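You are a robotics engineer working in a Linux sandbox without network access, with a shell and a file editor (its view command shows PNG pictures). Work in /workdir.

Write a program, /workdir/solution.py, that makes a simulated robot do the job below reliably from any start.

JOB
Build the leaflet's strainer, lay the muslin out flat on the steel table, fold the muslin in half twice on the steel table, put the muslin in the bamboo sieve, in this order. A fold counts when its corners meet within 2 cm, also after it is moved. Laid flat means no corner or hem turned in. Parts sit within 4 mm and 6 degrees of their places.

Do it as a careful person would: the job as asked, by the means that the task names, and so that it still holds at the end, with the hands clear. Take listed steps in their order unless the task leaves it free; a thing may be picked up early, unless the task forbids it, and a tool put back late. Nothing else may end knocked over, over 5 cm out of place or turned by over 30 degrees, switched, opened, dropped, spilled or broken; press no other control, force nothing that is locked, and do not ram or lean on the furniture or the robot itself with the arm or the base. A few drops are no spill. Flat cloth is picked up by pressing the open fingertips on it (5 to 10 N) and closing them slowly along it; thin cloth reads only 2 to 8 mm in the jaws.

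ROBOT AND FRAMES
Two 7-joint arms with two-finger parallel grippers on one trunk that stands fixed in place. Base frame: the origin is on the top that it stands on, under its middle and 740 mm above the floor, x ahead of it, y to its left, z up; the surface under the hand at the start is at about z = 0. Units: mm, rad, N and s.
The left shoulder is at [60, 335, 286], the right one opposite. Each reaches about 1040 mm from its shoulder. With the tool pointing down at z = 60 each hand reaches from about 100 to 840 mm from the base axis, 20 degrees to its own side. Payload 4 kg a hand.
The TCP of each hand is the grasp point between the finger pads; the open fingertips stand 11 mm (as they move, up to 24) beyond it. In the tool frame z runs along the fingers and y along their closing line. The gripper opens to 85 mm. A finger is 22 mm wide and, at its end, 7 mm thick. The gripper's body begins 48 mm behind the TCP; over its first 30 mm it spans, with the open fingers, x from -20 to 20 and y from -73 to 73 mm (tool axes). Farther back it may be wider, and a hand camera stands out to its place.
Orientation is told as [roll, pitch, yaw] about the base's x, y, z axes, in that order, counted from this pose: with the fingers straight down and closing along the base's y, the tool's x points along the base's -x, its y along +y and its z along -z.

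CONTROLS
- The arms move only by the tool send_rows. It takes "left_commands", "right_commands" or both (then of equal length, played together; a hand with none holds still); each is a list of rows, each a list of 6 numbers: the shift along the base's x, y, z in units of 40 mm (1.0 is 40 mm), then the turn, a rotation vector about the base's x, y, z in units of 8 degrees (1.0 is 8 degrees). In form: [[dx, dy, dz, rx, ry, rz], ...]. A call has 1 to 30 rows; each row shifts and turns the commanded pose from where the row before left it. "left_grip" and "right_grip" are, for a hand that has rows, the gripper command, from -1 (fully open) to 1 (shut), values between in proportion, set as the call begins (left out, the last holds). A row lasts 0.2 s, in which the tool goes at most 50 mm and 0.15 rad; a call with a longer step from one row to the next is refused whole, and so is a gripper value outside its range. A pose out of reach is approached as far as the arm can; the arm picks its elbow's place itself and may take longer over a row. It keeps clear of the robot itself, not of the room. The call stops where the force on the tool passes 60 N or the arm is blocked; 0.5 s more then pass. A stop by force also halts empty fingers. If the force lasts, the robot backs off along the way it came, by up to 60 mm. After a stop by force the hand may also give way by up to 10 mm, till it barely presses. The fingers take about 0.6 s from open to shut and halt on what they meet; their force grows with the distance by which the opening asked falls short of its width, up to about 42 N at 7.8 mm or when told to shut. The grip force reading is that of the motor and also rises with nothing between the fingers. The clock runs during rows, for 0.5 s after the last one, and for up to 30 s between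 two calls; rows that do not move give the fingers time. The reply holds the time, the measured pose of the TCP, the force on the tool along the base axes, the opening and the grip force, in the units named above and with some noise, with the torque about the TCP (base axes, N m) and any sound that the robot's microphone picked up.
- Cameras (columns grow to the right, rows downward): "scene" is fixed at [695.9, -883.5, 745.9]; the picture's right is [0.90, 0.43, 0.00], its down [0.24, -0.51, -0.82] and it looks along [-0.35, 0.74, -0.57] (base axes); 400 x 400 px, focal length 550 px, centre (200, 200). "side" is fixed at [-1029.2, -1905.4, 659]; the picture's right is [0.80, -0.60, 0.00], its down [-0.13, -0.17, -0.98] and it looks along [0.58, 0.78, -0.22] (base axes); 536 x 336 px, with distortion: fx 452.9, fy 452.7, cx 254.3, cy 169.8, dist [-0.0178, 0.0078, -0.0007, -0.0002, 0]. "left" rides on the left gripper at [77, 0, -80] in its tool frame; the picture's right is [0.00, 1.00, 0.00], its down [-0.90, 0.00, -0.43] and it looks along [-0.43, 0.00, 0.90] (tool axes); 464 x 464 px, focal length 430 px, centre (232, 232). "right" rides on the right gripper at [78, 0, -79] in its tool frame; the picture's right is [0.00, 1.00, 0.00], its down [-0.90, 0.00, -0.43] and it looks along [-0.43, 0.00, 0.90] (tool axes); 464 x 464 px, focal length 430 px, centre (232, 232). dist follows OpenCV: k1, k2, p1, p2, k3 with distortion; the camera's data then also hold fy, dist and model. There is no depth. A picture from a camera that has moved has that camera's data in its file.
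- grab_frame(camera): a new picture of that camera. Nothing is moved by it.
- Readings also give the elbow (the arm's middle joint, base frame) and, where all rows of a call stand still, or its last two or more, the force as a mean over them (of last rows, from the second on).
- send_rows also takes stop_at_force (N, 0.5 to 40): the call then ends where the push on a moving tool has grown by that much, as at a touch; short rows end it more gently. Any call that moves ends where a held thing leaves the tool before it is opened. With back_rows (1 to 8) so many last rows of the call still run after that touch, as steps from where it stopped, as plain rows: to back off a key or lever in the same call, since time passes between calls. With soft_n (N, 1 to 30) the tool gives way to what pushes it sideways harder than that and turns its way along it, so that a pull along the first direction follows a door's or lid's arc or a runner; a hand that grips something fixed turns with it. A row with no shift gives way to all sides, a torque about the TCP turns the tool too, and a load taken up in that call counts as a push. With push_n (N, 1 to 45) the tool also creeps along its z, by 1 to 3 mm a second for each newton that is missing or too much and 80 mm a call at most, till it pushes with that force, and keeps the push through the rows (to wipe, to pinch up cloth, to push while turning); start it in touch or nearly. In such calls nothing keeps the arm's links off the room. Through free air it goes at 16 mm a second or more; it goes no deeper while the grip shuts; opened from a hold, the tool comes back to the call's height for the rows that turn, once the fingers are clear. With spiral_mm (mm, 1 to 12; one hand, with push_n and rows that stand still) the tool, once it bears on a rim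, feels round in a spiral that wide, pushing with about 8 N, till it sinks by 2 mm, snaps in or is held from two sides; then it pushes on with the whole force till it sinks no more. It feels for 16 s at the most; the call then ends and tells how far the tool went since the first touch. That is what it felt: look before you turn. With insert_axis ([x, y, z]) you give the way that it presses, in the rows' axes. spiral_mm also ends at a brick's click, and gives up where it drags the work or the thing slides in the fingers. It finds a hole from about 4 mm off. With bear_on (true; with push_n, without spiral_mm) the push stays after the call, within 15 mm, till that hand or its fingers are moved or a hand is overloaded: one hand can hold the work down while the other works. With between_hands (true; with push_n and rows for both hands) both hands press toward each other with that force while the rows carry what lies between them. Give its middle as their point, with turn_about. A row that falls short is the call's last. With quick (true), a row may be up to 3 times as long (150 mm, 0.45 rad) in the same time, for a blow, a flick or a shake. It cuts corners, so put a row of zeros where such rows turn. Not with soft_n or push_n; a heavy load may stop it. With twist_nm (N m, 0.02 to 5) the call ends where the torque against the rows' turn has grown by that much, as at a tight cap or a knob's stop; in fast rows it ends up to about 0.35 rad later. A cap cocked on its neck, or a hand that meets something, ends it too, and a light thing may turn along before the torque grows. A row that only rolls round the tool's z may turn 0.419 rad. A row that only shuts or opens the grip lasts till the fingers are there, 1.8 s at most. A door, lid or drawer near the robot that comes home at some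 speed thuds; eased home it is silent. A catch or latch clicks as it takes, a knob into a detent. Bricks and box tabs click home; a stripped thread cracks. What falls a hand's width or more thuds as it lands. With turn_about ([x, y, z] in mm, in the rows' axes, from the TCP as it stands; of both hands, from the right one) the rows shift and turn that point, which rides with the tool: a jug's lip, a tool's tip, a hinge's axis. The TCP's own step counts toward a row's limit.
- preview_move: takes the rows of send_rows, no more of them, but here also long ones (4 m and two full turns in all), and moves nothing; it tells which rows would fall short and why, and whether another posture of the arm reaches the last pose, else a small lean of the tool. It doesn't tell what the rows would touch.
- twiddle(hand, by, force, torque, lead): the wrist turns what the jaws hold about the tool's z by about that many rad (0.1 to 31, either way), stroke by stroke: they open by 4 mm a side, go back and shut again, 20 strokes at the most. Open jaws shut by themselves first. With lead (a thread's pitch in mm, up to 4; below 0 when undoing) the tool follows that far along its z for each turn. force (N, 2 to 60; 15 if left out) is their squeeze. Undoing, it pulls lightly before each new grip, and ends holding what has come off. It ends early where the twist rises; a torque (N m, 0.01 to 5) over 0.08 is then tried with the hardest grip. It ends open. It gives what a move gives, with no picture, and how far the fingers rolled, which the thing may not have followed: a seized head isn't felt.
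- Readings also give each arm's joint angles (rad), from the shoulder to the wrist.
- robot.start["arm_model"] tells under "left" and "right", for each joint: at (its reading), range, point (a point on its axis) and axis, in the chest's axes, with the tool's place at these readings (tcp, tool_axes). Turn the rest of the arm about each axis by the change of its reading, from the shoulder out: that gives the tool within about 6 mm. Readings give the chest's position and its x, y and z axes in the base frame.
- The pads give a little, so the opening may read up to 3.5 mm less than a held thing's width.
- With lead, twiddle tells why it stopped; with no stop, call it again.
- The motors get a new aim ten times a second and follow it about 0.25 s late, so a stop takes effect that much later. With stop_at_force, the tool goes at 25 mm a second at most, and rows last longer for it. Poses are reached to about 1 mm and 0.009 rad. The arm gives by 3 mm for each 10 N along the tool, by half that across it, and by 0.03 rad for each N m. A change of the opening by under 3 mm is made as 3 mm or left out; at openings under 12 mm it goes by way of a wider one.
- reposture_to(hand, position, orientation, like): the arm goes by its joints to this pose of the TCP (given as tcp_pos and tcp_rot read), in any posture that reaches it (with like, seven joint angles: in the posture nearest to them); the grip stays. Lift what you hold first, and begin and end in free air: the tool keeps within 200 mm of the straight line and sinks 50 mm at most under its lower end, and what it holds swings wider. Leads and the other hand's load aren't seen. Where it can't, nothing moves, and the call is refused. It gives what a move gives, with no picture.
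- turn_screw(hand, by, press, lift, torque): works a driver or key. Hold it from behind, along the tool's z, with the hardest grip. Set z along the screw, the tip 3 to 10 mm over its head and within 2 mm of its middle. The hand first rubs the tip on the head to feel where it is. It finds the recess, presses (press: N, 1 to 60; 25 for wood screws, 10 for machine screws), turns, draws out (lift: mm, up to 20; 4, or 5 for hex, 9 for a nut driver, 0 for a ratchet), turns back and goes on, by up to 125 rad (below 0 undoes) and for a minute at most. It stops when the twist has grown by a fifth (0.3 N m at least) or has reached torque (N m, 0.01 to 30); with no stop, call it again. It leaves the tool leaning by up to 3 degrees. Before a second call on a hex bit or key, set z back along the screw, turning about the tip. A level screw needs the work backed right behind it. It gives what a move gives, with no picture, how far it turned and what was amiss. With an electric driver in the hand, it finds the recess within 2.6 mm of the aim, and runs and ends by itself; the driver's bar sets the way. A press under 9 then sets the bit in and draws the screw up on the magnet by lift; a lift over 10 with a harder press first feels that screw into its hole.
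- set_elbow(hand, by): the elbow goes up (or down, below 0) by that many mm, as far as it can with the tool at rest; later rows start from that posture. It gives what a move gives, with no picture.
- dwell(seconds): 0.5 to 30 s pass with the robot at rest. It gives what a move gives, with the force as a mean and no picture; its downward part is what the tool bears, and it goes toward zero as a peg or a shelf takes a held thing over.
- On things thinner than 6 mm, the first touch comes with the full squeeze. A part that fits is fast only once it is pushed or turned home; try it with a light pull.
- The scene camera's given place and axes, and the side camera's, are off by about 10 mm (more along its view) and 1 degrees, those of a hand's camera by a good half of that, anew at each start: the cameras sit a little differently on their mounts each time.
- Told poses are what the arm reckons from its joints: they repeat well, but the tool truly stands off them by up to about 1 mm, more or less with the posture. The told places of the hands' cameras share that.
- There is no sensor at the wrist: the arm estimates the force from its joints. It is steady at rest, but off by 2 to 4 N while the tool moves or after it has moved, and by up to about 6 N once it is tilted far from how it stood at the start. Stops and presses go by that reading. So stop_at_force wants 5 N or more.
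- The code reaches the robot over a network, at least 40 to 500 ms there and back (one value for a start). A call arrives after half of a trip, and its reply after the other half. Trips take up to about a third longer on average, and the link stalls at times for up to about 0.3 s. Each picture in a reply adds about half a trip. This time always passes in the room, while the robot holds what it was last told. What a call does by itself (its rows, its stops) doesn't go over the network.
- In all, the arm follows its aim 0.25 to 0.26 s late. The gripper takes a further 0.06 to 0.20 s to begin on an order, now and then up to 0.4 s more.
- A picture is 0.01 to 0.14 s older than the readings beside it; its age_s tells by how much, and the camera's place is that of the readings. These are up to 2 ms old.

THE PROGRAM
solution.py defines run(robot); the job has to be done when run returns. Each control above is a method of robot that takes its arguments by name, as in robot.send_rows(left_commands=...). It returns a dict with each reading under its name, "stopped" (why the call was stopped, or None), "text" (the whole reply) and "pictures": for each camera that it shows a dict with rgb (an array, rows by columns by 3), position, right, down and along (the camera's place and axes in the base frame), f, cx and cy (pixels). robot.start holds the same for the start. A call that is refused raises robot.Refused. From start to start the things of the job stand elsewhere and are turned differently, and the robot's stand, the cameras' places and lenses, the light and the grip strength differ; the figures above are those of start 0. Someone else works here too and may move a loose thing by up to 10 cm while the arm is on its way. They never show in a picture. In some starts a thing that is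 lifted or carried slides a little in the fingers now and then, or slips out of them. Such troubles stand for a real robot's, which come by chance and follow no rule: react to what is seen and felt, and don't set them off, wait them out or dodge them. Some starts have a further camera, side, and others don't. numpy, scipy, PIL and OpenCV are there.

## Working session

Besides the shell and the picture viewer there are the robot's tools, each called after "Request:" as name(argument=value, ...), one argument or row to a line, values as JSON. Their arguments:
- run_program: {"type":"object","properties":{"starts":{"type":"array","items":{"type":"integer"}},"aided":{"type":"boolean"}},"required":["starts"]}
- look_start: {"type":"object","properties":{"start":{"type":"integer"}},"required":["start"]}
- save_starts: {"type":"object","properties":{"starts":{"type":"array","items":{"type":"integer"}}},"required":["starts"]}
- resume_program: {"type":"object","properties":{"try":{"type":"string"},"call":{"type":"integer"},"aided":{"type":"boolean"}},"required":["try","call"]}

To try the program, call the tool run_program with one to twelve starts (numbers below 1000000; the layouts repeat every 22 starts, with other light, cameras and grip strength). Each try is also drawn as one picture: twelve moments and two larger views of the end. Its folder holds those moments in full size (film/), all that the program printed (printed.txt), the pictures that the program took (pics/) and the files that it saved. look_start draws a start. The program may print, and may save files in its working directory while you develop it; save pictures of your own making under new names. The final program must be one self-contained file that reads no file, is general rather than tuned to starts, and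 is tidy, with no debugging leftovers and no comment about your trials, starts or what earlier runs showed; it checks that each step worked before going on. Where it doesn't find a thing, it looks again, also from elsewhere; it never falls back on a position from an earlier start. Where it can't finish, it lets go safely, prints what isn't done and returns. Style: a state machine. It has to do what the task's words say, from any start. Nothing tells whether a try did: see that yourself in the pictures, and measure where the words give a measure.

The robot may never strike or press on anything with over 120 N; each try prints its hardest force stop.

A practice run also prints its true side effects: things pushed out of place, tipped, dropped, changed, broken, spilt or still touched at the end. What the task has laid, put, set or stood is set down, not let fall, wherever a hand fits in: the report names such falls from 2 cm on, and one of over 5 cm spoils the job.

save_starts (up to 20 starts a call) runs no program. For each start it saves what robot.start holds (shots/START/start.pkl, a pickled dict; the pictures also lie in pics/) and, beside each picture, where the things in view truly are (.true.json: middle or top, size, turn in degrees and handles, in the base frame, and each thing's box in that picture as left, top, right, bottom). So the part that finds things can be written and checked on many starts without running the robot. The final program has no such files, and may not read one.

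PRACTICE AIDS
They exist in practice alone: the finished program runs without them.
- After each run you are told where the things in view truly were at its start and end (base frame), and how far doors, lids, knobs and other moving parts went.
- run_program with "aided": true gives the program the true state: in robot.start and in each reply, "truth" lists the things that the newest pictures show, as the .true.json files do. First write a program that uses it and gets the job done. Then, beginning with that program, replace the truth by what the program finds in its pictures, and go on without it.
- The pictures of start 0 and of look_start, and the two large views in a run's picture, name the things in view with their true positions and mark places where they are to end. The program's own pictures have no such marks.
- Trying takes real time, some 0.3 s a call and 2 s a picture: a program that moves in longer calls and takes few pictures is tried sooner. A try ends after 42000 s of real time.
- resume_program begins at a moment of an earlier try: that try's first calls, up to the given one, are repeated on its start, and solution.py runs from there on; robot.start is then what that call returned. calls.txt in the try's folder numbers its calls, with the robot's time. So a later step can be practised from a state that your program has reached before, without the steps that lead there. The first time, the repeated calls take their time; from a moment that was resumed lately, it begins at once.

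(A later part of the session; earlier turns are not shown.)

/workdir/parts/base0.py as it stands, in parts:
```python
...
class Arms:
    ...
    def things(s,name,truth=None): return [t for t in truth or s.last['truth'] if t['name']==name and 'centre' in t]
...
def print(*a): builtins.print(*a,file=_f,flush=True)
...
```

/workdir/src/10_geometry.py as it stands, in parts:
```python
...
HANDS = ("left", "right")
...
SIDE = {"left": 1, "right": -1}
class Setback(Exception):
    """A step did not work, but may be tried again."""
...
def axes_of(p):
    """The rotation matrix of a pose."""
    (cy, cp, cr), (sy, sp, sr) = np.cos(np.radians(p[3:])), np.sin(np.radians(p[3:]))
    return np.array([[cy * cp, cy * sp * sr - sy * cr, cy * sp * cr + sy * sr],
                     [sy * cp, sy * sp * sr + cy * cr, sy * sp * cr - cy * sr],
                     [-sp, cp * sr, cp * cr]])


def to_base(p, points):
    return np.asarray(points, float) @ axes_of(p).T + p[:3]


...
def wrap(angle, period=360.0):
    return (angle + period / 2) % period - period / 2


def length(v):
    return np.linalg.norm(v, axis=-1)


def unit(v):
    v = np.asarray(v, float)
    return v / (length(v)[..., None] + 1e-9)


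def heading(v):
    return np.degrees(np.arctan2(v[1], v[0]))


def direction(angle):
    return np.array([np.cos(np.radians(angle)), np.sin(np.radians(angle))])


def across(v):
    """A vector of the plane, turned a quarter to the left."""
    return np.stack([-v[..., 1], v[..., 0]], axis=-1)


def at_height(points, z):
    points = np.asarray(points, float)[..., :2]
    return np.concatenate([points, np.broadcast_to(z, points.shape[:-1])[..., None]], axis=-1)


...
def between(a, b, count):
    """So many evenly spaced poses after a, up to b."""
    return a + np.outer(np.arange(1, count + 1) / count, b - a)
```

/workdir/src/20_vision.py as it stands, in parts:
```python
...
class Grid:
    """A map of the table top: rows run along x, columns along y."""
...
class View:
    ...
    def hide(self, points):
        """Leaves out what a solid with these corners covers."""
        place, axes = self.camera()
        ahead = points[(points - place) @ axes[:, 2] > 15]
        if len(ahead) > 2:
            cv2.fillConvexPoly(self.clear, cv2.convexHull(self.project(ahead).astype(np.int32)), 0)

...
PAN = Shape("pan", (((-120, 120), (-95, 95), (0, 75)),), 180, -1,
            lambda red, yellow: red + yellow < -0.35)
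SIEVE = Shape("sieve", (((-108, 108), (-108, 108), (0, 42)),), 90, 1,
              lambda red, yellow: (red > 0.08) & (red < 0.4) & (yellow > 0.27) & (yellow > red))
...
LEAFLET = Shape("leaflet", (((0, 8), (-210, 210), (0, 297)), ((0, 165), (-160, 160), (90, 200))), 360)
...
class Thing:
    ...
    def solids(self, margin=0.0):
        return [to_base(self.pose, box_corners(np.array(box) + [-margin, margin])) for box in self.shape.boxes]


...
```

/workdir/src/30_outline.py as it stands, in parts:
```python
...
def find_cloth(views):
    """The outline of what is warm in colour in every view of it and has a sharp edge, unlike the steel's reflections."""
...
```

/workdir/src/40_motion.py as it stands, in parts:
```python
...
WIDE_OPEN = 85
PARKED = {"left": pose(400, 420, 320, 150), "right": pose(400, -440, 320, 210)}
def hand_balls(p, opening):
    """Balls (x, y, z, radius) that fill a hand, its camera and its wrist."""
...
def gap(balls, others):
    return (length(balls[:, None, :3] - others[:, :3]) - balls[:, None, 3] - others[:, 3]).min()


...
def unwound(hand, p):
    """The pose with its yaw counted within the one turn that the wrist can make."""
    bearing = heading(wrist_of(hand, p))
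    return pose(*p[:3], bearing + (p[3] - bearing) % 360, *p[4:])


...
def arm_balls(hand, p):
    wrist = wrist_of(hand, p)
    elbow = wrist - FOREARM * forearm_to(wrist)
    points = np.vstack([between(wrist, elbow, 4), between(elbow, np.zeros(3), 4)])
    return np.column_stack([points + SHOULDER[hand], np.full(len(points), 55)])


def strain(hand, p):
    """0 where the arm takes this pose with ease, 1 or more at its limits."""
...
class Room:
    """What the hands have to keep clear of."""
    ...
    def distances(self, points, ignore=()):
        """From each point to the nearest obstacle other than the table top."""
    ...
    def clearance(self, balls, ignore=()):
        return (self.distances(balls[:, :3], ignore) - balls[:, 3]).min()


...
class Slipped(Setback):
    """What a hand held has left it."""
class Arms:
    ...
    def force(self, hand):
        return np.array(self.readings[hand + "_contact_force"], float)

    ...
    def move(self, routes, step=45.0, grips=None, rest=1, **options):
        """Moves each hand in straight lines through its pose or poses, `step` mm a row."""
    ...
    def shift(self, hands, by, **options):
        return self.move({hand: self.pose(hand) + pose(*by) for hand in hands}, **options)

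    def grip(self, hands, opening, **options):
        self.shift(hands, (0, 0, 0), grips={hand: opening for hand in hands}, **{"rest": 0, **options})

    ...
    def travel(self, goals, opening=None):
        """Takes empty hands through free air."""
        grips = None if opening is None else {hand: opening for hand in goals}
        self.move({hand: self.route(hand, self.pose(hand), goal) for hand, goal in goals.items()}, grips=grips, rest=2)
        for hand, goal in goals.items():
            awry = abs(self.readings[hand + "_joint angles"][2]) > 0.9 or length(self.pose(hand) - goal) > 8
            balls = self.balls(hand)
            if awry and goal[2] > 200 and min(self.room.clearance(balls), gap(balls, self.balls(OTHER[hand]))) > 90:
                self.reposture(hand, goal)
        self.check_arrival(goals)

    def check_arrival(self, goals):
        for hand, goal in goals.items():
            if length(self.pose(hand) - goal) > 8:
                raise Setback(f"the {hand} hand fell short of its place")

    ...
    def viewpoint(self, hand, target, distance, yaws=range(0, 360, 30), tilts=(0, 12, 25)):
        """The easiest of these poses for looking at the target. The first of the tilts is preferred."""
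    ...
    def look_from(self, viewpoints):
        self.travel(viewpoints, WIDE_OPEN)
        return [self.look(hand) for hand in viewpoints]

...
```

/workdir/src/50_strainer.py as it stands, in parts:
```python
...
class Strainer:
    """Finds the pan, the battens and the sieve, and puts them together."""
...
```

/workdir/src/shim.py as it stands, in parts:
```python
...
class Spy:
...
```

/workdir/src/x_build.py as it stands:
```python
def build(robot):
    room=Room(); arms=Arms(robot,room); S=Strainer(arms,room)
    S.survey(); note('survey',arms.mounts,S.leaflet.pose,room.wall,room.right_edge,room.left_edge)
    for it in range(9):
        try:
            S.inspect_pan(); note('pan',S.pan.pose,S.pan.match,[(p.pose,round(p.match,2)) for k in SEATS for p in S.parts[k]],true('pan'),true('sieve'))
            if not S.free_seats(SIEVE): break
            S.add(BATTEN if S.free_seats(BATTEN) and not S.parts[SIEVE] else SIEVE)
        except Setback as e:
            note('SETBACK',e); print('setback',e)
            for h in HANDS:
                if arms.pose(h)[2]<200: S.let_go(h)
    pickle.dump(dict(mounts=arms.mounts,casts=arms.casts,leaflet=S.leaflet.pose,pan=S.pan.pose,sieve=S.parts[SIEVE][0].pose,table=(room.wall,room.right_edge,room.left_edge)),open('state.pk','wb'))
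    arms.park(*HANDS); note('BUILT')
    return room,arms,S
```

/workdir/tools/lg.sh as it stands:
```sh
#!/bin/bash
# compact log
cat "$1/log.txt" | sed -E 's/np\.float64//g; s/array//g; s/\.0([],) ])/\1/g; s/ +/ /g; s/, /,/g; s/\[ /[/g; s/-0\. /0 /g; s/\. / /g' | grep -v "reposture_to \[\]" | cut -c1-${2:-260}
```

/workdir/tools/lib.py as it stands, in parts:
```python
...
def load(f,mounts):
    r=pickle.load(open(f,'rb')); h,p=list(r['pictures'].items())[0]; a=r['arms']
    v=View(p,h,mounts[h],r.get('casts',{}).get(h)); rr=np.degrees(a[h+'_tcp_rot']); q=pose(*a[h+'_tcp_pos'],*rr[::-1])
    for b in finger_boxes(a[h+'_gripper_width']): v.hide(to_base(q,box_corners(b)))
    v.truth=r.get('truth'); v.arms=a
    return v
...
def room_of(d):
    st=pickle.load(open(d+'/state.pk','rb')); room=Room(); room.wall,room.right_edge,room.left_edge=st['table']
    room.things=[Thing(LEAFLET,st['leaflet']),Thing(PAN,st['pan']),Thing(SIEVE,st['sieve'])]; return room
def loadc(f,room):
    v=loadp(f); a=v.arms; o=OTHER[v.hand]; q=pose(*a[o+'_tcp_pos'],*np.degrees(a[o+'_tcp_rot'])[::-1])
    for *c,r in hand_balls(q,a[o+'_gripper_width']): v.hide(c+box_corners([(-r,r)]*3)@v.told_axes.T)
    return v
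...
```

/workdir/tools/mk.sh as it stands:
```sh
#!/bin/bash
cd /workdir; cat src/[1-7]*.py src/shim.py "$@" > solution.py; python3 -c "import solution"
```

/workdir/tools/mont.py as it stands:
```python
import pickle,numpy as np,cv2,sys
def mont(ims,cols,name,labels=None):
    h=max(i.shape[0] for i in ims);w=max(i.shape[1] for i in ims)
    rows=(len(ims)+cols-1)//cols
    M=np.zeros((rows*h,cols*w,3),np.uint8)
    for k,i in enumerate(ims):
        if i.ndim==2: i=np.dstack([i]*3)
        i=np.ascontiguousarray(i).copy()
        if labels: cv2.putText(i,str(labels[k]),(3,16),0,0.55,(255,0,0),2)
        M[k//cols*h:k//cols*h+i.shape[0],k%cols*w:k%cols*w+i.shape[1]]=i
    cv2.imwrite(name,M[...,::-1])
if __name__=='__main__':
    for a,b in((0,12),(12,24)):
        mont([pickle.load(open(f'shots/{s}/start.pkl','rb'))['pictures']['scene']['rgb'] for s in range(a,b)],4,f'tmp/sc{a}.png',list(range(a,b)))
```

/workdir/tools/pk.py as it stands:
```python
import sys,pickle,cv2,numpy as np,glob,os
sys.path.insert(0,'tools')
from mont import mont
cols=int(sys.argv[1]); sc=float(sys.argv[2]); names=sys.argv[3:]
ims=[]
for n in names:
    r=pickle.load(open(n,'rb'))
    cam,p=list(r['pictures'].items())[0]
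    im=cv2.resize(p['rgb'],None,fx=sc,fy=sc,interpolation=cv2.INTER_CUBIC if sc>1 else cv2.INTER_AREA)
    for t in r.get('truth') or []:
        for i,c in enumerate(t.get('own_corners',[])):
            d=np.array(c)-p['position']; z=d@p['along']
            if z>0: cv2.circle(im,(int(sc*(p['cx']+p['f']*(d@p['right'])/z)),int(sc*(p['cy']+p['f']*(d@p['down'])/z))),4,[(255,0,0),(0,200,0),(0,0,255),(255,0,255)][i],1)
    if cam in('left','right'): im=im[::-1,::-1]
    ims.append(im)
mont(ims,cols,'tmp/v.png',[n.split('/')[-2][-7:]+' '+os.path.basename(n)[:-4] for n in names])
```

View /workdir/tmp/v.png

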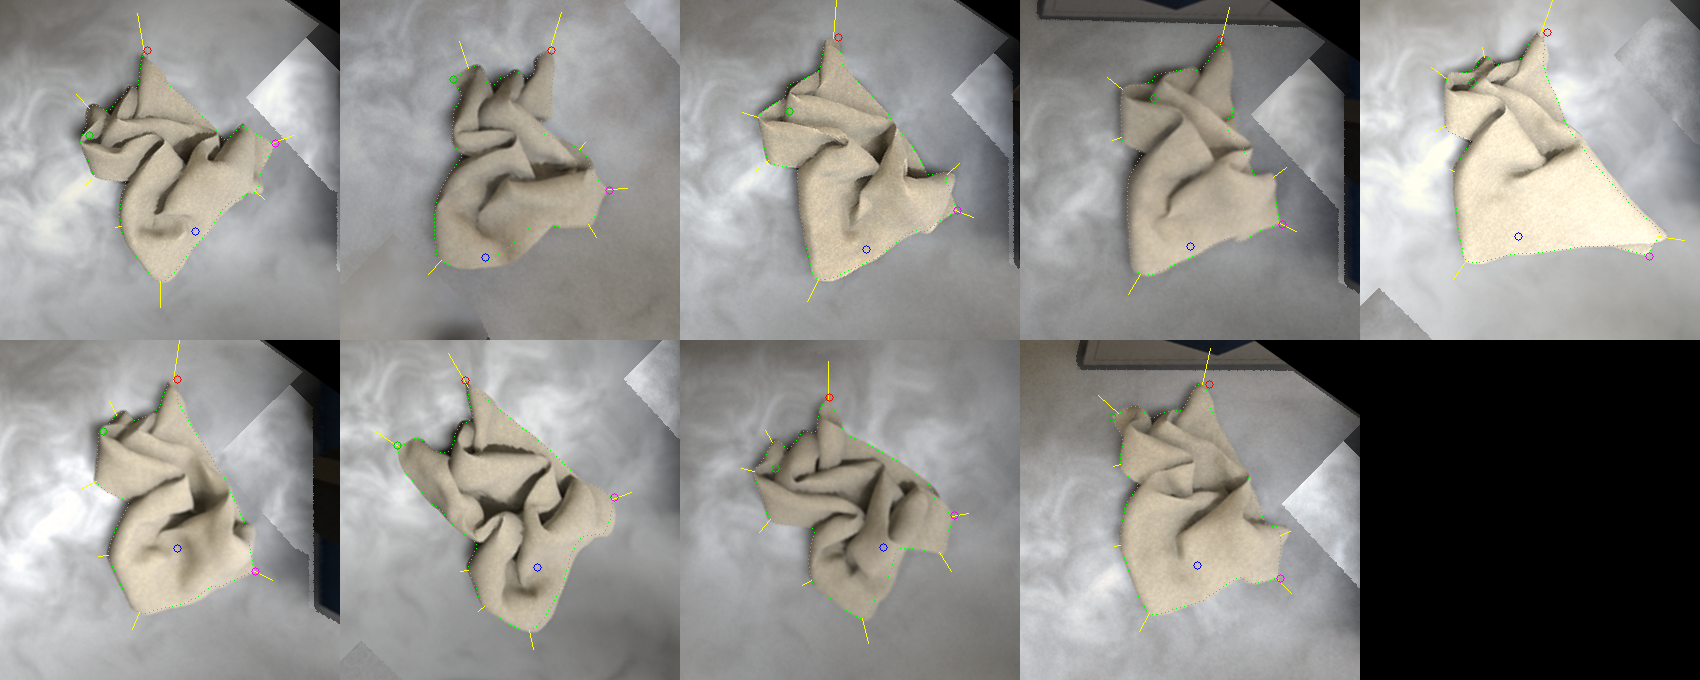

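```bash
cd /workdir && cat > src/60_muslin.py <<'E'


# ---------------------------------------------------------------- the muslin

HEM = 300            # the muslin's side
FINGERTIPS = 24      # how far the shut fingertips stand beyond the grasp point
PINCH_OPENING = 34
HANGING_HEIGHT, LAYING_RUN = 325, 380
STYLE = dict(turn=90, inset=16, steps=(0,), push=7)


def holding(tip):
    """The hand's pose in which its fingertips have this pose, with their lowest edge at its height."""
    edge = np.abs(axes_of(tip)[2, :2]) @ [11, 8]
    return pose(*to_base(tip, [0, 0, FINGERTIPS]) + [0, 0, edge], *tip[3:])


def awkwardness(room, poses):
    """Near 0 where the hands take these poses with ease and in the clear, over 1 at the limit."""
    cost, bodies = 0.0, []
    for hand, p in poses.items():
        balls = hand_balls(p, PINCH_OPENING)
        bodies.append(np.vstack([balls, arm_balls(hand, p)]))
        lowest = (balls[:, 2] - balls[:, 3])[balls[:, 3] > 10].min()
        cost += strain(hand, p) ** 4 + (max(0, 25 - room.clearance(bodies[-1]), 30 - 2 * lowest) / 17) ** 2
    return cost + (max(0, 35 - gap(*bodies)) / 25) ** 2 if len(bodies) > 1 else cost


def plan_course(room, stations, limit=np.inf, give=(45, 45, 35), pinching=True):
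    """Leans the hands to suit, at each of these poses of their fingertips. Gives the cost and the hands' poses.

    `give` is the yaw, pitch and roll that cost as much as a pose at the limit.
    """
    hands = list(stations[0])
    leans, worst, course = np.zeros((len(hands), 6)), 0.0, []
    for k, station in enumerate(stations):
        def poses(leans):
            return {hand: holding(station[hand] + lean) for hand, lean in zip(hands, leans)}

        def cost(leans):
            return awkwardness(room, poses(leans)) + ((leans[:, 3:] / give) ** 2).sum() / 2

        changes = [way * change.reshape(-1, 6) for j, change in enumerate(np.eye(leans.size)) for way in (7, -7)
                   if j % 6 == 4 or (j % 6 > 2 and not (pinching and k == 0))]
        least, improving = cost(leans), True
        while improving and least > 0.02:
            improving = False
            for change in changes:
                while (value := cost(leans + change)) < least - 0.003:
                    least, leans, improving = value, leans + change, True
        worst = max(worst, least)
        if worst > limit:
            return np.inf, None
        course.append(poses(leans))
    return worst, course


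def lanes_in(room):
    """For each direction of laying, the cost and the best place for the open muslin's middle."""
    middles = Grid((220, -60), (460, 300), 10).points.reshape(-1, 2)
    rim = np.array([p for p in itertools.product(np.linspace(-HEM / 2, HEM / 2, 9), repeat=2) if HEM / 2 in np.abs(p)])
    lanes = []
    for angle in range(0, 360, 15):
        def crowding(points, margin):
            points = middles[:, None] + points @ axes_of(pose(yaw=angle))[:2, :2].T
            free = room.distances(at_height(points, 10).reshape(-1, 3)).reshape(len(middles), -1)
            return (np.maximum(margin - np.minimum(free, room.left_edge - points[..., 1]).min(axis=1), 0) / 45) ** 2

        costs = (crowding(rim, 60) + crowding(rim - [LAYING_RUN - HEM, 0], 25)
                 + (length(middles - [340, 40]) / 300) ** 2)
        lanes.append((costs.min(), angle, middles[costs.argmin()]))
    return lanes


def laying(sides, yaws, span, angle, middle):
    """The fingertips' poses from where the muslin hangs free to where it lies."""
    end = HEM / 2 - 12
    return [{hand: pose(*middle + ahead * direction(angle) + side * span / 2 * direction(angle + 90), z, yaws[hand])
             for hand, side in sides.items()}
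            for ahead, z in ((end - LAYING_RUN, HANGING_HEIGHT), (end - 200, 155), (end - 45, 25), (end, 5))]


def hem_cost(outline, a, b):
    """Low where the outline between two tips looks like a whole hem between two corners."""
    span = length(b.place - a.place)
    bulge = (outline.stretch(a, b) - a.place) @ -across(unit(b.place - a.place))
    return (max(HEM - 10 - span, 4 * (span - HEM - 5), 0) / 100 + bulge.max() / 30 - bulge.min() / 100
            + sum(max(tip.angle - 92, (tip.angle - 92) / 6) for tip in (a, b)) / 40)


class Muslin:
    """Spreads, folds and carries the muslin with both hands."""

    def __init__(self, arms, room):
        self.arms, self.room = arms, room
        self.lanes = lanes_in(room)
        self.place = min(self.lanes)[2]
        self.outline = None

    def glance(self, place, turn=35):
        """A view from each hand, looking back towards the robot, where the steel mirrors least."""
        views = self.arms.look_from({
            hand: self.arms.viewpoint(hand, at_height(place + [-15, 50 * SIDE[hand]], 0), 560,
                                      [180 + turn * SIDE[hand]], (20, 28)) for hand in HANDS})
        for view, thing in itertools.product(views, self.room.things):
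            view.hide(thing.solids(4)[0])
        return views

    def look(self):
        """Finds the whole outline."""
        views, place = [], self.place
        for elsewhere in ((330, -60), (330, 260), (200, 60)):
            views += self.glance(np.clip(place, (230, -90), (420, 170)))
            self.outline = find_cloth(views)
            if self.outline is not None and len(self.outline.hidden) < 12:
                break
            place = elsewhere if self.outline is None else self.outline.hidden.mean(axis=0)
        if self.outline is None:
            raise Setback("the muslin is not in view on the table")
        self.place = self.outline.middle
        note('LOOK', len(views), int(self.outline.area), self.outline.size, self.place, true('muslin'))
        return self.outline

    def follow(self, course, step=30, **options):
        self.arms.move({hand: [poses[hand] for poses in course] for hand in course[0]}, step=step, **options)
        self.arms.check_arrival(course[-1])

    def pinch(self, poses):
        """Presses the open fingertips on the cloth and closes them along it."""
        arms, hands = self.arms, list(poses)
        arms.travel_together({hand: p + pose(z=85) for hand, p in poses.items()}, PINCH_OPENING)
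        arms.move({hand: p + pose(z=4) for hand, p in poses.items()}, step=20)
        arms.shift(hands, (0, 0, 0), rest=3, push_n=STYLE['push'])
        note('pressed', [(arms.pose(h), arms.force(h)) for h in hands])
        for opening in STYLE['steps']:
            arms.grip(hands, opening, push_n=STYLE['push'])
        arms.shift(hands, (0, 0, 15), step=8)
        note('pinched', [arms.opening(h) for h in hands])
        if STYLE.get('snap'): [arms.look(h) for h in hands]; note('held', true('muslin'))
        self.check_hold(hands)

    def check_hold(self, hands):
        if min(map(self.arms.opening, hands)) < 0.4:
            raise Slipped("the muslin is not between the fingers")

    def let_go(self, hands):
        self.arms.grip(hands, PINCH_OPENING)
        self.arms.shift(hands, (0, 0, 70), step=20, rest=0)

    def plan_laying(self, a, b):
        """The easiest way to lift the muslin by two tips and lay it out behind them."""
        facing, first_span = heading(b.place - a.place) - 90, length(b.place - a.place) - 25
        best, plan = 4.0, None
        for extra, angle, middle in sorted((cost + abs(wrap(angle - facing)) / 300, angle, middle)
                                           for cost, angle, middle in self.lanes):
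            turn = wrap(angle - facing)
            for hands, flips in itertools.product((HANDS, HANDS[::-1]), itertools.product((0, 180), repeat=2)):
                if extra + 0.15 > best:
                    break
                sides, pinch, yaws = dict(zip(hands, (-1, 1))), {}, {}
                for hand, tip, flip in zip(hands, (a, b), flips):
                    outward = heading(tip.outward)
                    pinch[hand] = unwound(hand, pose(*tip.place - STYLE['inset'] * tip.outward, 0, outward + STYLE['turn'] + flip))
                    yaws[hand] = pinch[hand][3] + turn + wrap(facing + 45 * sides[hand] - outward) / 2
                lay = laying(sides, yaws, HEM - 25, angle, middle)
                start, goal = (a.place + b.place) / 2, np.mean([p[:2] for p in lay[0].values()], axis=0)
                carry = [{hand: pose(*start + done * (goal - start) + side * first_span / 2 * direction(facing + 90 + done * turn),
                                     HANGING_HEIGHT, pinch[hand][3] + done * (yaws[hand] - pinch[hand][3]))
                          for hand, side in sides.items()} for done in np.linspace(0, 1, 2 + int(abs(turn) / 35))]
                lift = {hand: p + pose(z=100) for hand, p in pinch.items()}
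                cost, course = plan_course(self.room, [pinch, lift] + carry + lay, best - extra)
                if course:
                    best, plan = cost + extra, (course[:-len(lay)], sides, yaws, angle, middle)
        return best, plan

    def stretch(self, sides, angle):
        """Draws the hands apart till the cloth between them is taut. Gives how far apart they are then."""
        arms = self.arms
        outward = {hand: side * direction(angle + 90) for hand, side in sides.items()}

        def span():
            return sum(to_base(arms.pose(hand), [0, 0, -FINGERTIPS])[:2] @ way for hand, way in outward.items())

        def pull():
            return -np.mean([arms.force(hand)[:2] @ way for hand, way in outward.items()])

        slack = pull()
        for _ in range(4):
            wide = {hand: arms.pose(hand) + pose(*way * (HEM + 30 - span()) / 2) for hand, way in outward.items()}
            stopped = arms.move(wide, step=3, stop_at_force=5)
            note('stretch', stopped, span(), slack, pull(), [arms.opening(h) for h in HANDS])
            if not stopped or pull() - slack > 1.5:
                break
        self.check_hold(HANDS)
        return span() - 8

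    def spread(self):
        """Lifts the muslin by the two tips likeliest to be the ends of a hem, stretches it and lays it out."""
        outline = self.outline
        pairs = [(hem_cost(outline, a, b), a, b) for a, b in itertools.permutations(outline.tips, 2)
                 if length(a.place - b.place) > 130]
        for c, a, b in sorted(pairs, key=lambda pair: pair[0]):
            cost, plan = self.plan_laying(a, b)
            note('PAIR', c, a.place, a.angle, b.place, b.angle, 'cost', cost, plan and plan[3:])
            if cost < 2.5:
                break
        else:
            raise Setback("no two tips of the muslin are within reach")
        course, sides, yaws, angle, self.place = plan
        self.pinch(course[0])
        self.follow(course[1:], step=40)
        span = self.stretch(sides, angle)
        if STYLE.get('snap'): self.arms.robot.grab_frame(camera='scene'); note('hanging', true('muslin'))
        self.follow(plan_course(self.room, laying(sides, yaws, span, angle, self.place), pinching=False)[1])
        self.let_go(HANDS)
E
python3 - <<'E'
p='/workdir/src/40_motion.py'; s=open(p).read()
s=s.replace('''    def check_arrival(self, goals):''','''    def travel_together(self, goals, opening=None):
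        """Takes both empty hands through free air, also where each is in the other's way."""
        starts = {hand: self.pose(hand) for hand in HANDS}
        ends = np.array([[starts[hand] for hand in HANDS], [goals.get(hand, PARKED[hand]) for hand in HANDS]])
        width = max(self.opening(hand) for hand in HANDS) if opening is None else opening

        def trouble(pair):
            bodies = [np.vstack([hand_balls(p, width), arm_balls(hand, p)]) for hand, p in zip(HANDS, pair)]
            return np.array([15 - self.room.clearance(np.vstack(bodies)), 20 - gap(*bodies),
                             *(30 * (strain(hand, p) - 0.9) for hand, p in zip(HANDS, pair))])

        def routes():
            yield ends
            for apart, rise, ahead in itertools.product((0, 80, 160, 260), (0, 100), (0, 80, -80)):
                up, over, middle = ends[0].copy(), ends[1].copy(), ends.mean(axis=0) + [pose(ahead, apart), pose(ahead, -apart)]
                for pair in (up, over, middle):
                    pair[:, 2] = np.maximum(pair[:, 2], 200 + rise)
                yield np.array([ends[0], up, middle, over, ends[1]])
            yield np.array([ends[0], up, [PARKED[hand] for hand in HANDS], over, ends[1]])

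        at_ends = np.maximum(np.maximum(*map(trouble, ends)), 0)
        for slack, route in itertools.product(((1, 1, 1, 1), (8, 12, 25, 25)), list(routes())):
            pairs = [a + done * (b - a) for a, b in zip(route, route[1:])
                     for done in np.linspace(0, 1, int(length(b - a).max() / 25) + 2)]
            if all((trouble(pair) < at_ends + slack).all() for pair in pairs[::4] + pairs):
                self.go(dict(zip(HANDS, route[1:].swapaxes(0, 1))), opening)
                return
        raise Setback("no clear way for the two hands")

    def check_arrival(self, goals):''')
s=s.replace('''        grips = None if opening is None else {hand: opening for hand in goals}
        self.move({hand: self.route(hand, self.pose(hand), goal) for hand, goal in goals.items()}, grips=grips, rest=2)
        for hand, goal in goals.items():''','''        self.go({hand: self.route(hand, self.pose(hand), goal) for hand, goal in goals.items()}, opening)

    def go(self, routes, opening):
        """Follows the routes, and straightens an arm whose elbow has drifted on the way."""
        self.move(routes, grips=None if opening is None else {hand: opening for hand in routes}, rest=2)
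        goals = {hand: route[-1] for hand, route in routes.items()}
        for hand, goal in goals.items():''')
s=s.replace('''        self.travel(viewpoints, WIDE_OPEN)
''','''        (self.travel if len(viewpoints) == 1 else self.travel_together)(viewpoints, WIDE_OPEN)
''')
s=s.replace("between(elbow, np.zeros(3), 4)])","between(elbow, 0.5 * elbow, 2)])")
open(p,'w').write(s)
E
cat > tools/fake.py <<'E'
exec(open('/workdir/tools/lib.py').read())
def note(*a): print(*[round(float(x),2) if isinstance(x,(float,np.floating)) else x for x in a])
def true(n): return ''
class FA(Arms):
    def __init__(s,room): s.room=room; s.P=dict(PARKED)
    def pose(s,h): return s.P[h].copy()
    def opening(s,h): return 32
    def go(s,routes,opening):
        s.n=max(len(r) for r in routes.values()); s.P.update({h:r[-1].copy() for h,r in routes.items()})
    def look_from(s,v): s.travel_together(v,85); return []
E
cat > tmp/t.py <<'E'
exec(open('/workdir/tools/fake.py').read())
for s in (2,3,4,5,7,8,12,13,15):
    d=f'runs/011_start{s}'; room=room_of(d); V=[loadc(f,room) for f in sorted(glob.glob(d+'/p*.pkl'))[-4:-2]]
    for v in V:
        for t in room.things: v.hide(t.solids(4)[0])
    o=find_cloth(V); A=FA(room); t=time.time(); M=Muslin(A,room)
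    if s in(2,5): print([(round(float(c),1),a,m.tolist()) for c,a,m in M.lanes[::2]],time.time()-t)
    M.glance(M.place); print(s,'view',round(awkwardness(room,A.P),2),int(gap(*[hand_balls(A.P[h],85) for h in HANDS])),end=' ')
    c,a,b=min([(hem_cost(o,a,b),a,b) for a,b in itertools.permutations(o.tips,2) if length(a.place-b.place)>130],key=lambda x:x[0])
    t=time.time(); cost,plan=M.plan_laying(a,b); print(a.place,b.place,round(cost,2),plan and plan[3:],round(time.time()-t,1),end=' ')
    if plan:
        A.travel_together({h:p+pose(z=85) for h,p in plan[0][0].items()},34); print(A.n,[p[3:].round() for p in plan[0][0].values()],end=' ')
        A.P={h:p+pose(z=70) for h,p in plan_course(room,laying(*plan[1:3],275,*plan[3:]),pinching=False)[1][-1].items()}; M.glance(np.clip(plan[4],(230, -90), (420, 170))); print(A.n,round(awkwardness(room,A.P),2))
E
python3 tmp/t.py
```

```text
[(0.1, 0, [310, 90]), (0.2, 30, [280, 140]), (0.1, 60, [330, 120]), (0.0, 90, [300, 50]), (0.2, 120, [250, 110]), (0.2, 150, [290, 140]), (0.2, 180, [260, 60]), (0.1, 210, [260, 90]), (0.1, 240, [320, 100]), (0.0, 270, [300, 50]), (0.1, 300, [260, 80]), (0.1, 330, [320, 110])] 0.8658945560455322
2 view 0.0 96 [ 344.8 -198.4] [434.9 -71. ] 0.62 (315, array([280, 100])) 3.2 1 [array([201., -21.,   0.]), array([279., -35.,   0.])] 1 0.01
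3 view 0.0 96 [328.1 -17.2] [135.6  10.3] 0.26 (90, array([280,  40])) 0.5 4 [array([109.,   0.,   0.]), array([407.,   0.,   0.])] 1 0.0
4 view 0.0 96 [ 270.1 -161.6] [441.5 -40.2] 0.56 (285, array([260,  40])) 2.5 4 [array([160.,  28.,   0.]), array([266.,   0.,   0.])] 1 0.0
[(0.5, 0, [300, 60]), (0.5, 30, [280, 180]), (0.2, 60, [310, 180]), (0.1, 90, [270, 40]), (0.3, 120, [230, 130]), (0.3, 150, [250, 160]), (0.2, 180, [280, 50]), (0.3, 210, [230, 130]), (0.2, 240, [290, 140]), (0.1, 270, [270, 40]), (0.3, 300, [240, 90]), (0.2, 330, [290, 130])] 0.822394847869873
5 view 0.0 96 [ 278.2 -153.1] [456. -95.] 0.47 (270, array([270,  40])) 1.9 4 [array([151.,  21.,   0.]), array([257.,  14.,   0.])] 1 0.0
7 view 0.0 96 [ 211.8 -166.4] [415.8 -49.1] 0.56 (255, array([280,  40])) 2.8 4 [array([173.,  14.,   0.]), array([252.,   0.,   0.])] 1 0.0
8 view 0.0 96 [ 253.9 -158. ] [443.3 -78.1] 0.39 (255, array([300,  50])) 2.5 4 [array([152.,  21.,   0.]), array([262.,   0.,   0.])] 1 0.0
12 view 0.0 96 [ 261.1 -135.1] [372.7   9.1] 0.4 (285, array([270,  40])) 4.0 1 [array([381.,   0.,   0.]), array([120.,   0.,   0.])] 1 0.0
13 view 0.0 96 [276.8 -90.8] [393.2  32.7] 0.4 (300, array([270,  70])) 6.1 1 [array([191.,  14.,   0.]), array([270.,   0.,   0.])] 1 0.0
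15 view 0.0 96 [ 300.4 -170.8] [494.5 -97.1] 0.67 (285, array([270,  40])) 2.2 4 [array([134.,   7.,   0.]), array([258.,  21.,   0.])] 1 0.0
```

```bash
cd /workdir && cat > tools/st.py <<'E'
# writes tmp/st.py: restore(robot) for the given run dirs (picked by the true leaflet + mounts are per start, so key on joint/time)
import sys,pickle,numpy as np,re
out={}
for d in sys.argv[1:]:
    d,call=d.split(':')
    st=pickle.load(open(f'runs/{d}/state.pk','rb'))
    t=float([l for l in open(f'runs/{d}/calls.txt') if l.startswith(call+' ')][0].split()[1])
    cv=lambda v:{k:cv(x) for k,x in v.items()} if isinstance(v,dict) else np.array(v).tolist()
    out[t]=cv(st)
open('tmp/st.py','w').write(f'STATES={out!r}\n'+'''
def restore(robot):
    st=STATES[min(STATES,key=lambda t:abs(t-robot.r.start.get('t',robot.start['t']-1)))]
    pickle.dump(st,open('state.pk','wb'))
    room=Room(); room.wall,room.right_edge,room.left_edge=st['table']
    room.things=[Thing(s,np.array(st[s.name])) for s in (LEAFLET,PAN,SIEVE)]
    arms=Arms(robot,room); arms.mounts={h:np.array(m) for h,m in st['mounts'].items()}; arms.casts={h:np.array(m) for h,m in st.get('casts',{}).items()}
    arms.last_yaw={h:unwound(h,arms.pose(h))[3] for h in HANDS}
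    S=Strainer(arms,room); S.leaflet,S.pan=room.things[:2]; S.parts[SIEVE]=room.things[2:]
    return room,arms,S
''')
E
sed -i "s/Thing(LEAFLET,st\['leaflet'\]),Thing(PAN,st\['pan'\]),Thing(SIEVE,st\['sieve'\])/Thing(s,np.array(st[s.name])) for s in (LEAFLET,PAN,SIEVE)/" tools/lib.py
cat > tmp/r.py <<'E'
def run(robot):
  try:
    room,arms,S=restore(Spy(robot)); STYLE['snap']=1
    M=Muslin(arms,room)
    for it in range(2):
        try:
            M.look(); M.spread()
        except Setback as e:
            note('SETBACK',e); M.let_go(HANDS)
    M.look()
  except Exception as e: note(traceback.format_exc()); print('EXC',e)
E
python3 tools/st.py 011_start8:115; tools/mk.sh tmp/st.py tmp/r.py; tail -5 runs/011_start8/calls.txt
```

```text
113 270.5 s grab_frame
114 270.9 s grab_frame
115 273.4 s send_rows
116 273.7 s grab_frame
117 274.1 s grab_frame
```

Request:
resume_program(
  try="011_start8",
  call=115,
  aided=true,
)

```text
start 8: the program ran to its end; ended at 346 s after 31 calls; force stops 0; side effects: none; picture: runs/012_start8/film.png
truly, at the start (base frame, mm): sieve batten middle [455.0, 307.0, 13.0], turned -90.0 degrees; sieve batten middle [605.0, 271.0, 13.0], turned -72.0 degrees; bamboo sieve middle [269.0, 246.0, 21.0], turned 28.0 degrees; muslin middle [327.0, -68.0, 15.0], its own corners [[445.0, -82.0, 1.0], [393.0, -8.0, 1.0], [276.0, -82.0, 4.0], [253.0, -160.0, 1.0]], 24% lying open; steel table top [320.0, -4.0, 0.0], turned 90.0 degrees; bamboo sieve top [269.0, 246.0, 4.0], turned -152.0 degrees; strainer leaflet middle [608.0, -121.0, 133.0], turned -95.0 degrees; light switch rocker middle [734.0, 200.0, 453.0], turned to 7.0 degrees (shut -7.0, open 7.0); blue syrup pan middle [340.0, -320.0, 38.0],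 turned 0.0 degrees
truly, at the end (base frame, mm): sieve batten middle [341.0, -374.0, 79.0], turned 0.0 degrees; sieve batten middle [340.0, -265.0, 79.0], turned 0.0 degrees; bamboo sieve middle [341.0, -318.0, 104.0], turned 0.0 degrees; muslin middle [306.0, 27.0, 6.0], its own corners [[357.0, -134.0, 10.0], [435.0, 86.0, 2.0], [267.0, 155.0, 1.0], [176.0, -77.0, 1.0]], 69% lying open; steel table top [320.0, -4.0, 0.0], turned 90.0 degrees; bamboo sieve top [341.0, -318.0, 87.0], turned -180.0 degrees; light switch rocker middle [734.0, 200.0, 453.0], turned to 7.0 degrees (shut -7.0, open 7.0); strainer leaflet middle [608.0, -121.0, 133.0], turned -95.0 degrees
truly, parts that move: light switch rocker turns from -7 (shut) to 7 (open) degrees: 7 at the start, 7 to 7 on the way, 7 at the end
```

```bash
cd /workdir && tools/lg.sh runs/012_start8; python3 tools/pk.py 5 0.7 runs/012_start8/p*.pkl
```

```text
[3 t276 r195] LOOK 2 22458 [207 140.3] [313.7 -74.3] [([[445,-82,1],[393,-8,1],[276,-82,4],[253,-160,1]],66,0.24)]
[3 t276 r198] PAIR 1.44 [253.6 -158 ] 106.93 [443.3 -78.7] 45.67 cost 0.39 (255,([300,50]))
[6 t288 r211] pressed [(([256 ,-142.5,27.1,152.4,21 ,0 ]),([-1.4,0.1,7.4])),(([428.5,-75.6,25.4,261.2,0.2,-0.1]),([-0.2,-1.5,7.7]))]
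[8 t294 r237] pinched [0,1.6]
[10 t294 r242] held [([[427,-80,4],[407,-8,1],[279,-83,1],[249,-179,1]],57,0.26)]
[10 t294 r242] SETBACK the muslin is not between the fingers
[15 t303 r254] LOOK 2 24289 [216.1 153.3] [315.6 -78.7] [([[427,-84,1],[407,-8,1],[280,-82,2],[248,-176,1]],58,0.26)]
[15 t303 r258] PAIR 1.91 [248.2 -173.8] 106.53 [435.4 -75.6] 101.1 cost 0.41 (255,([300,50]))
[18 t317 r271] pressed [(([251.4,-158.2,27 ,148.2,21.2,0.1]),([-2 ,0.7,7.3])),(([419.9,-71.8,25.5,260.6,0 ,0.1]),([1 ,-1 ,5.9]))]
[20 t324 r313] pinched [1.6,4.4]
[22 t324 r316] held [([[418,-84,25],[420,-6,2],[278,-87,1],[253,-169,10]],51,0.27)]
[24 t332 r349] stretch True 215.76 -1.08 1.07 [1.6,4.8]
[25 t332 r350] hanging [([[455,246,334],[491,249,70],[270,295,83],[248,311,323]],344,0.14)]
[31 t345 r387] LOOK 2 67786 [286.5 282.1] [309.5 35.1] [([[357,-134,10],[435,86,2],[267,155,1],[176,-77,1]],26,0.69)]
```

View /workdir/tmp/v.png

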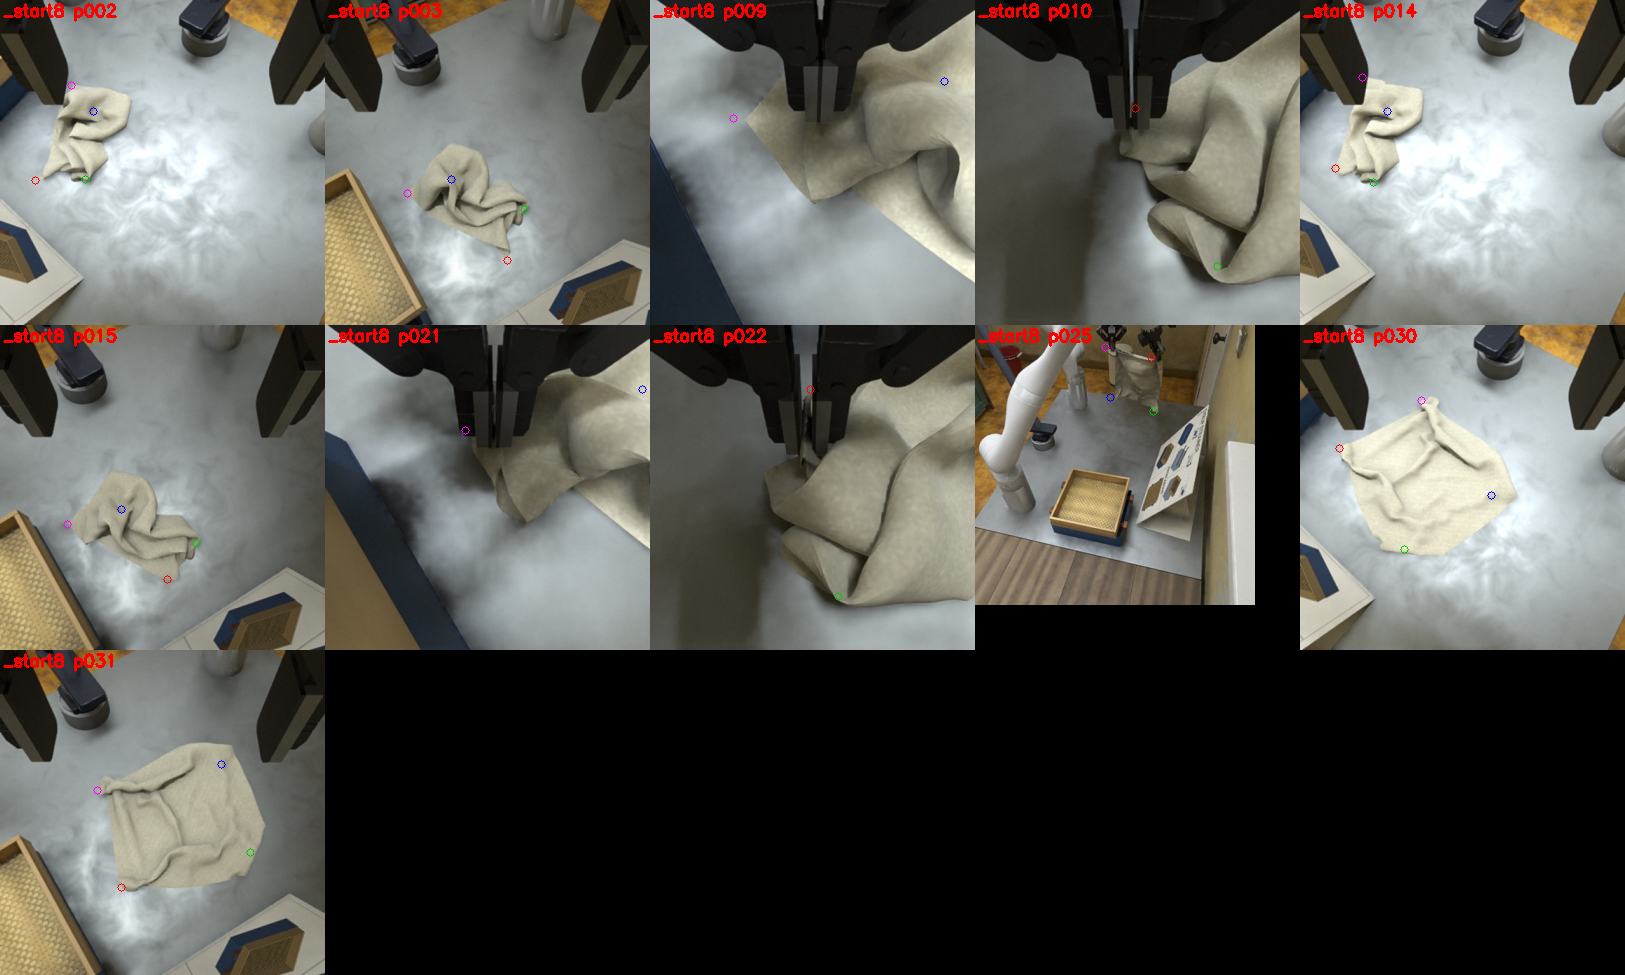

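```bash
cd /workdir && sed -i 's/step=3, stop_at_force=5)/step=3, stop_at_force=7)/; s/pull() - slack > 1.5/pull() - slack > 3/' src/60_muslin.py && cat > tmp/r.py <<'E'
def run(robot):
  try:
    room,arms,S=build(Spy(robot)); STYLE['snap']=1
    M=Muslin(arms,room); rng=np.random.default_rng(int(Spy.t*100))
    for it in range(7):
        try:
            o=M.look()
            if true('muslin')[0][2]>0.96: break
            STYLE.update(turn=int(rng.choice([0,90])),steps=[(0,),(24,14,0)][rng.integers(2)],inset=int(rng.choice([12,22]))); note('STYLE',STYLE)
            M.spread()
        except Setback as e:
            note('SETBACK',e); M.let_go(HANDS)
    else: M.look()
  except Exception as e: note(traceback.format_exc()); print('EXC',e)
E
sed -i "s/; print('setback',e)//" src/x_build.py; tools/mk.sh src/x_build.py tmp/r.py
```

```text
(no output)
```

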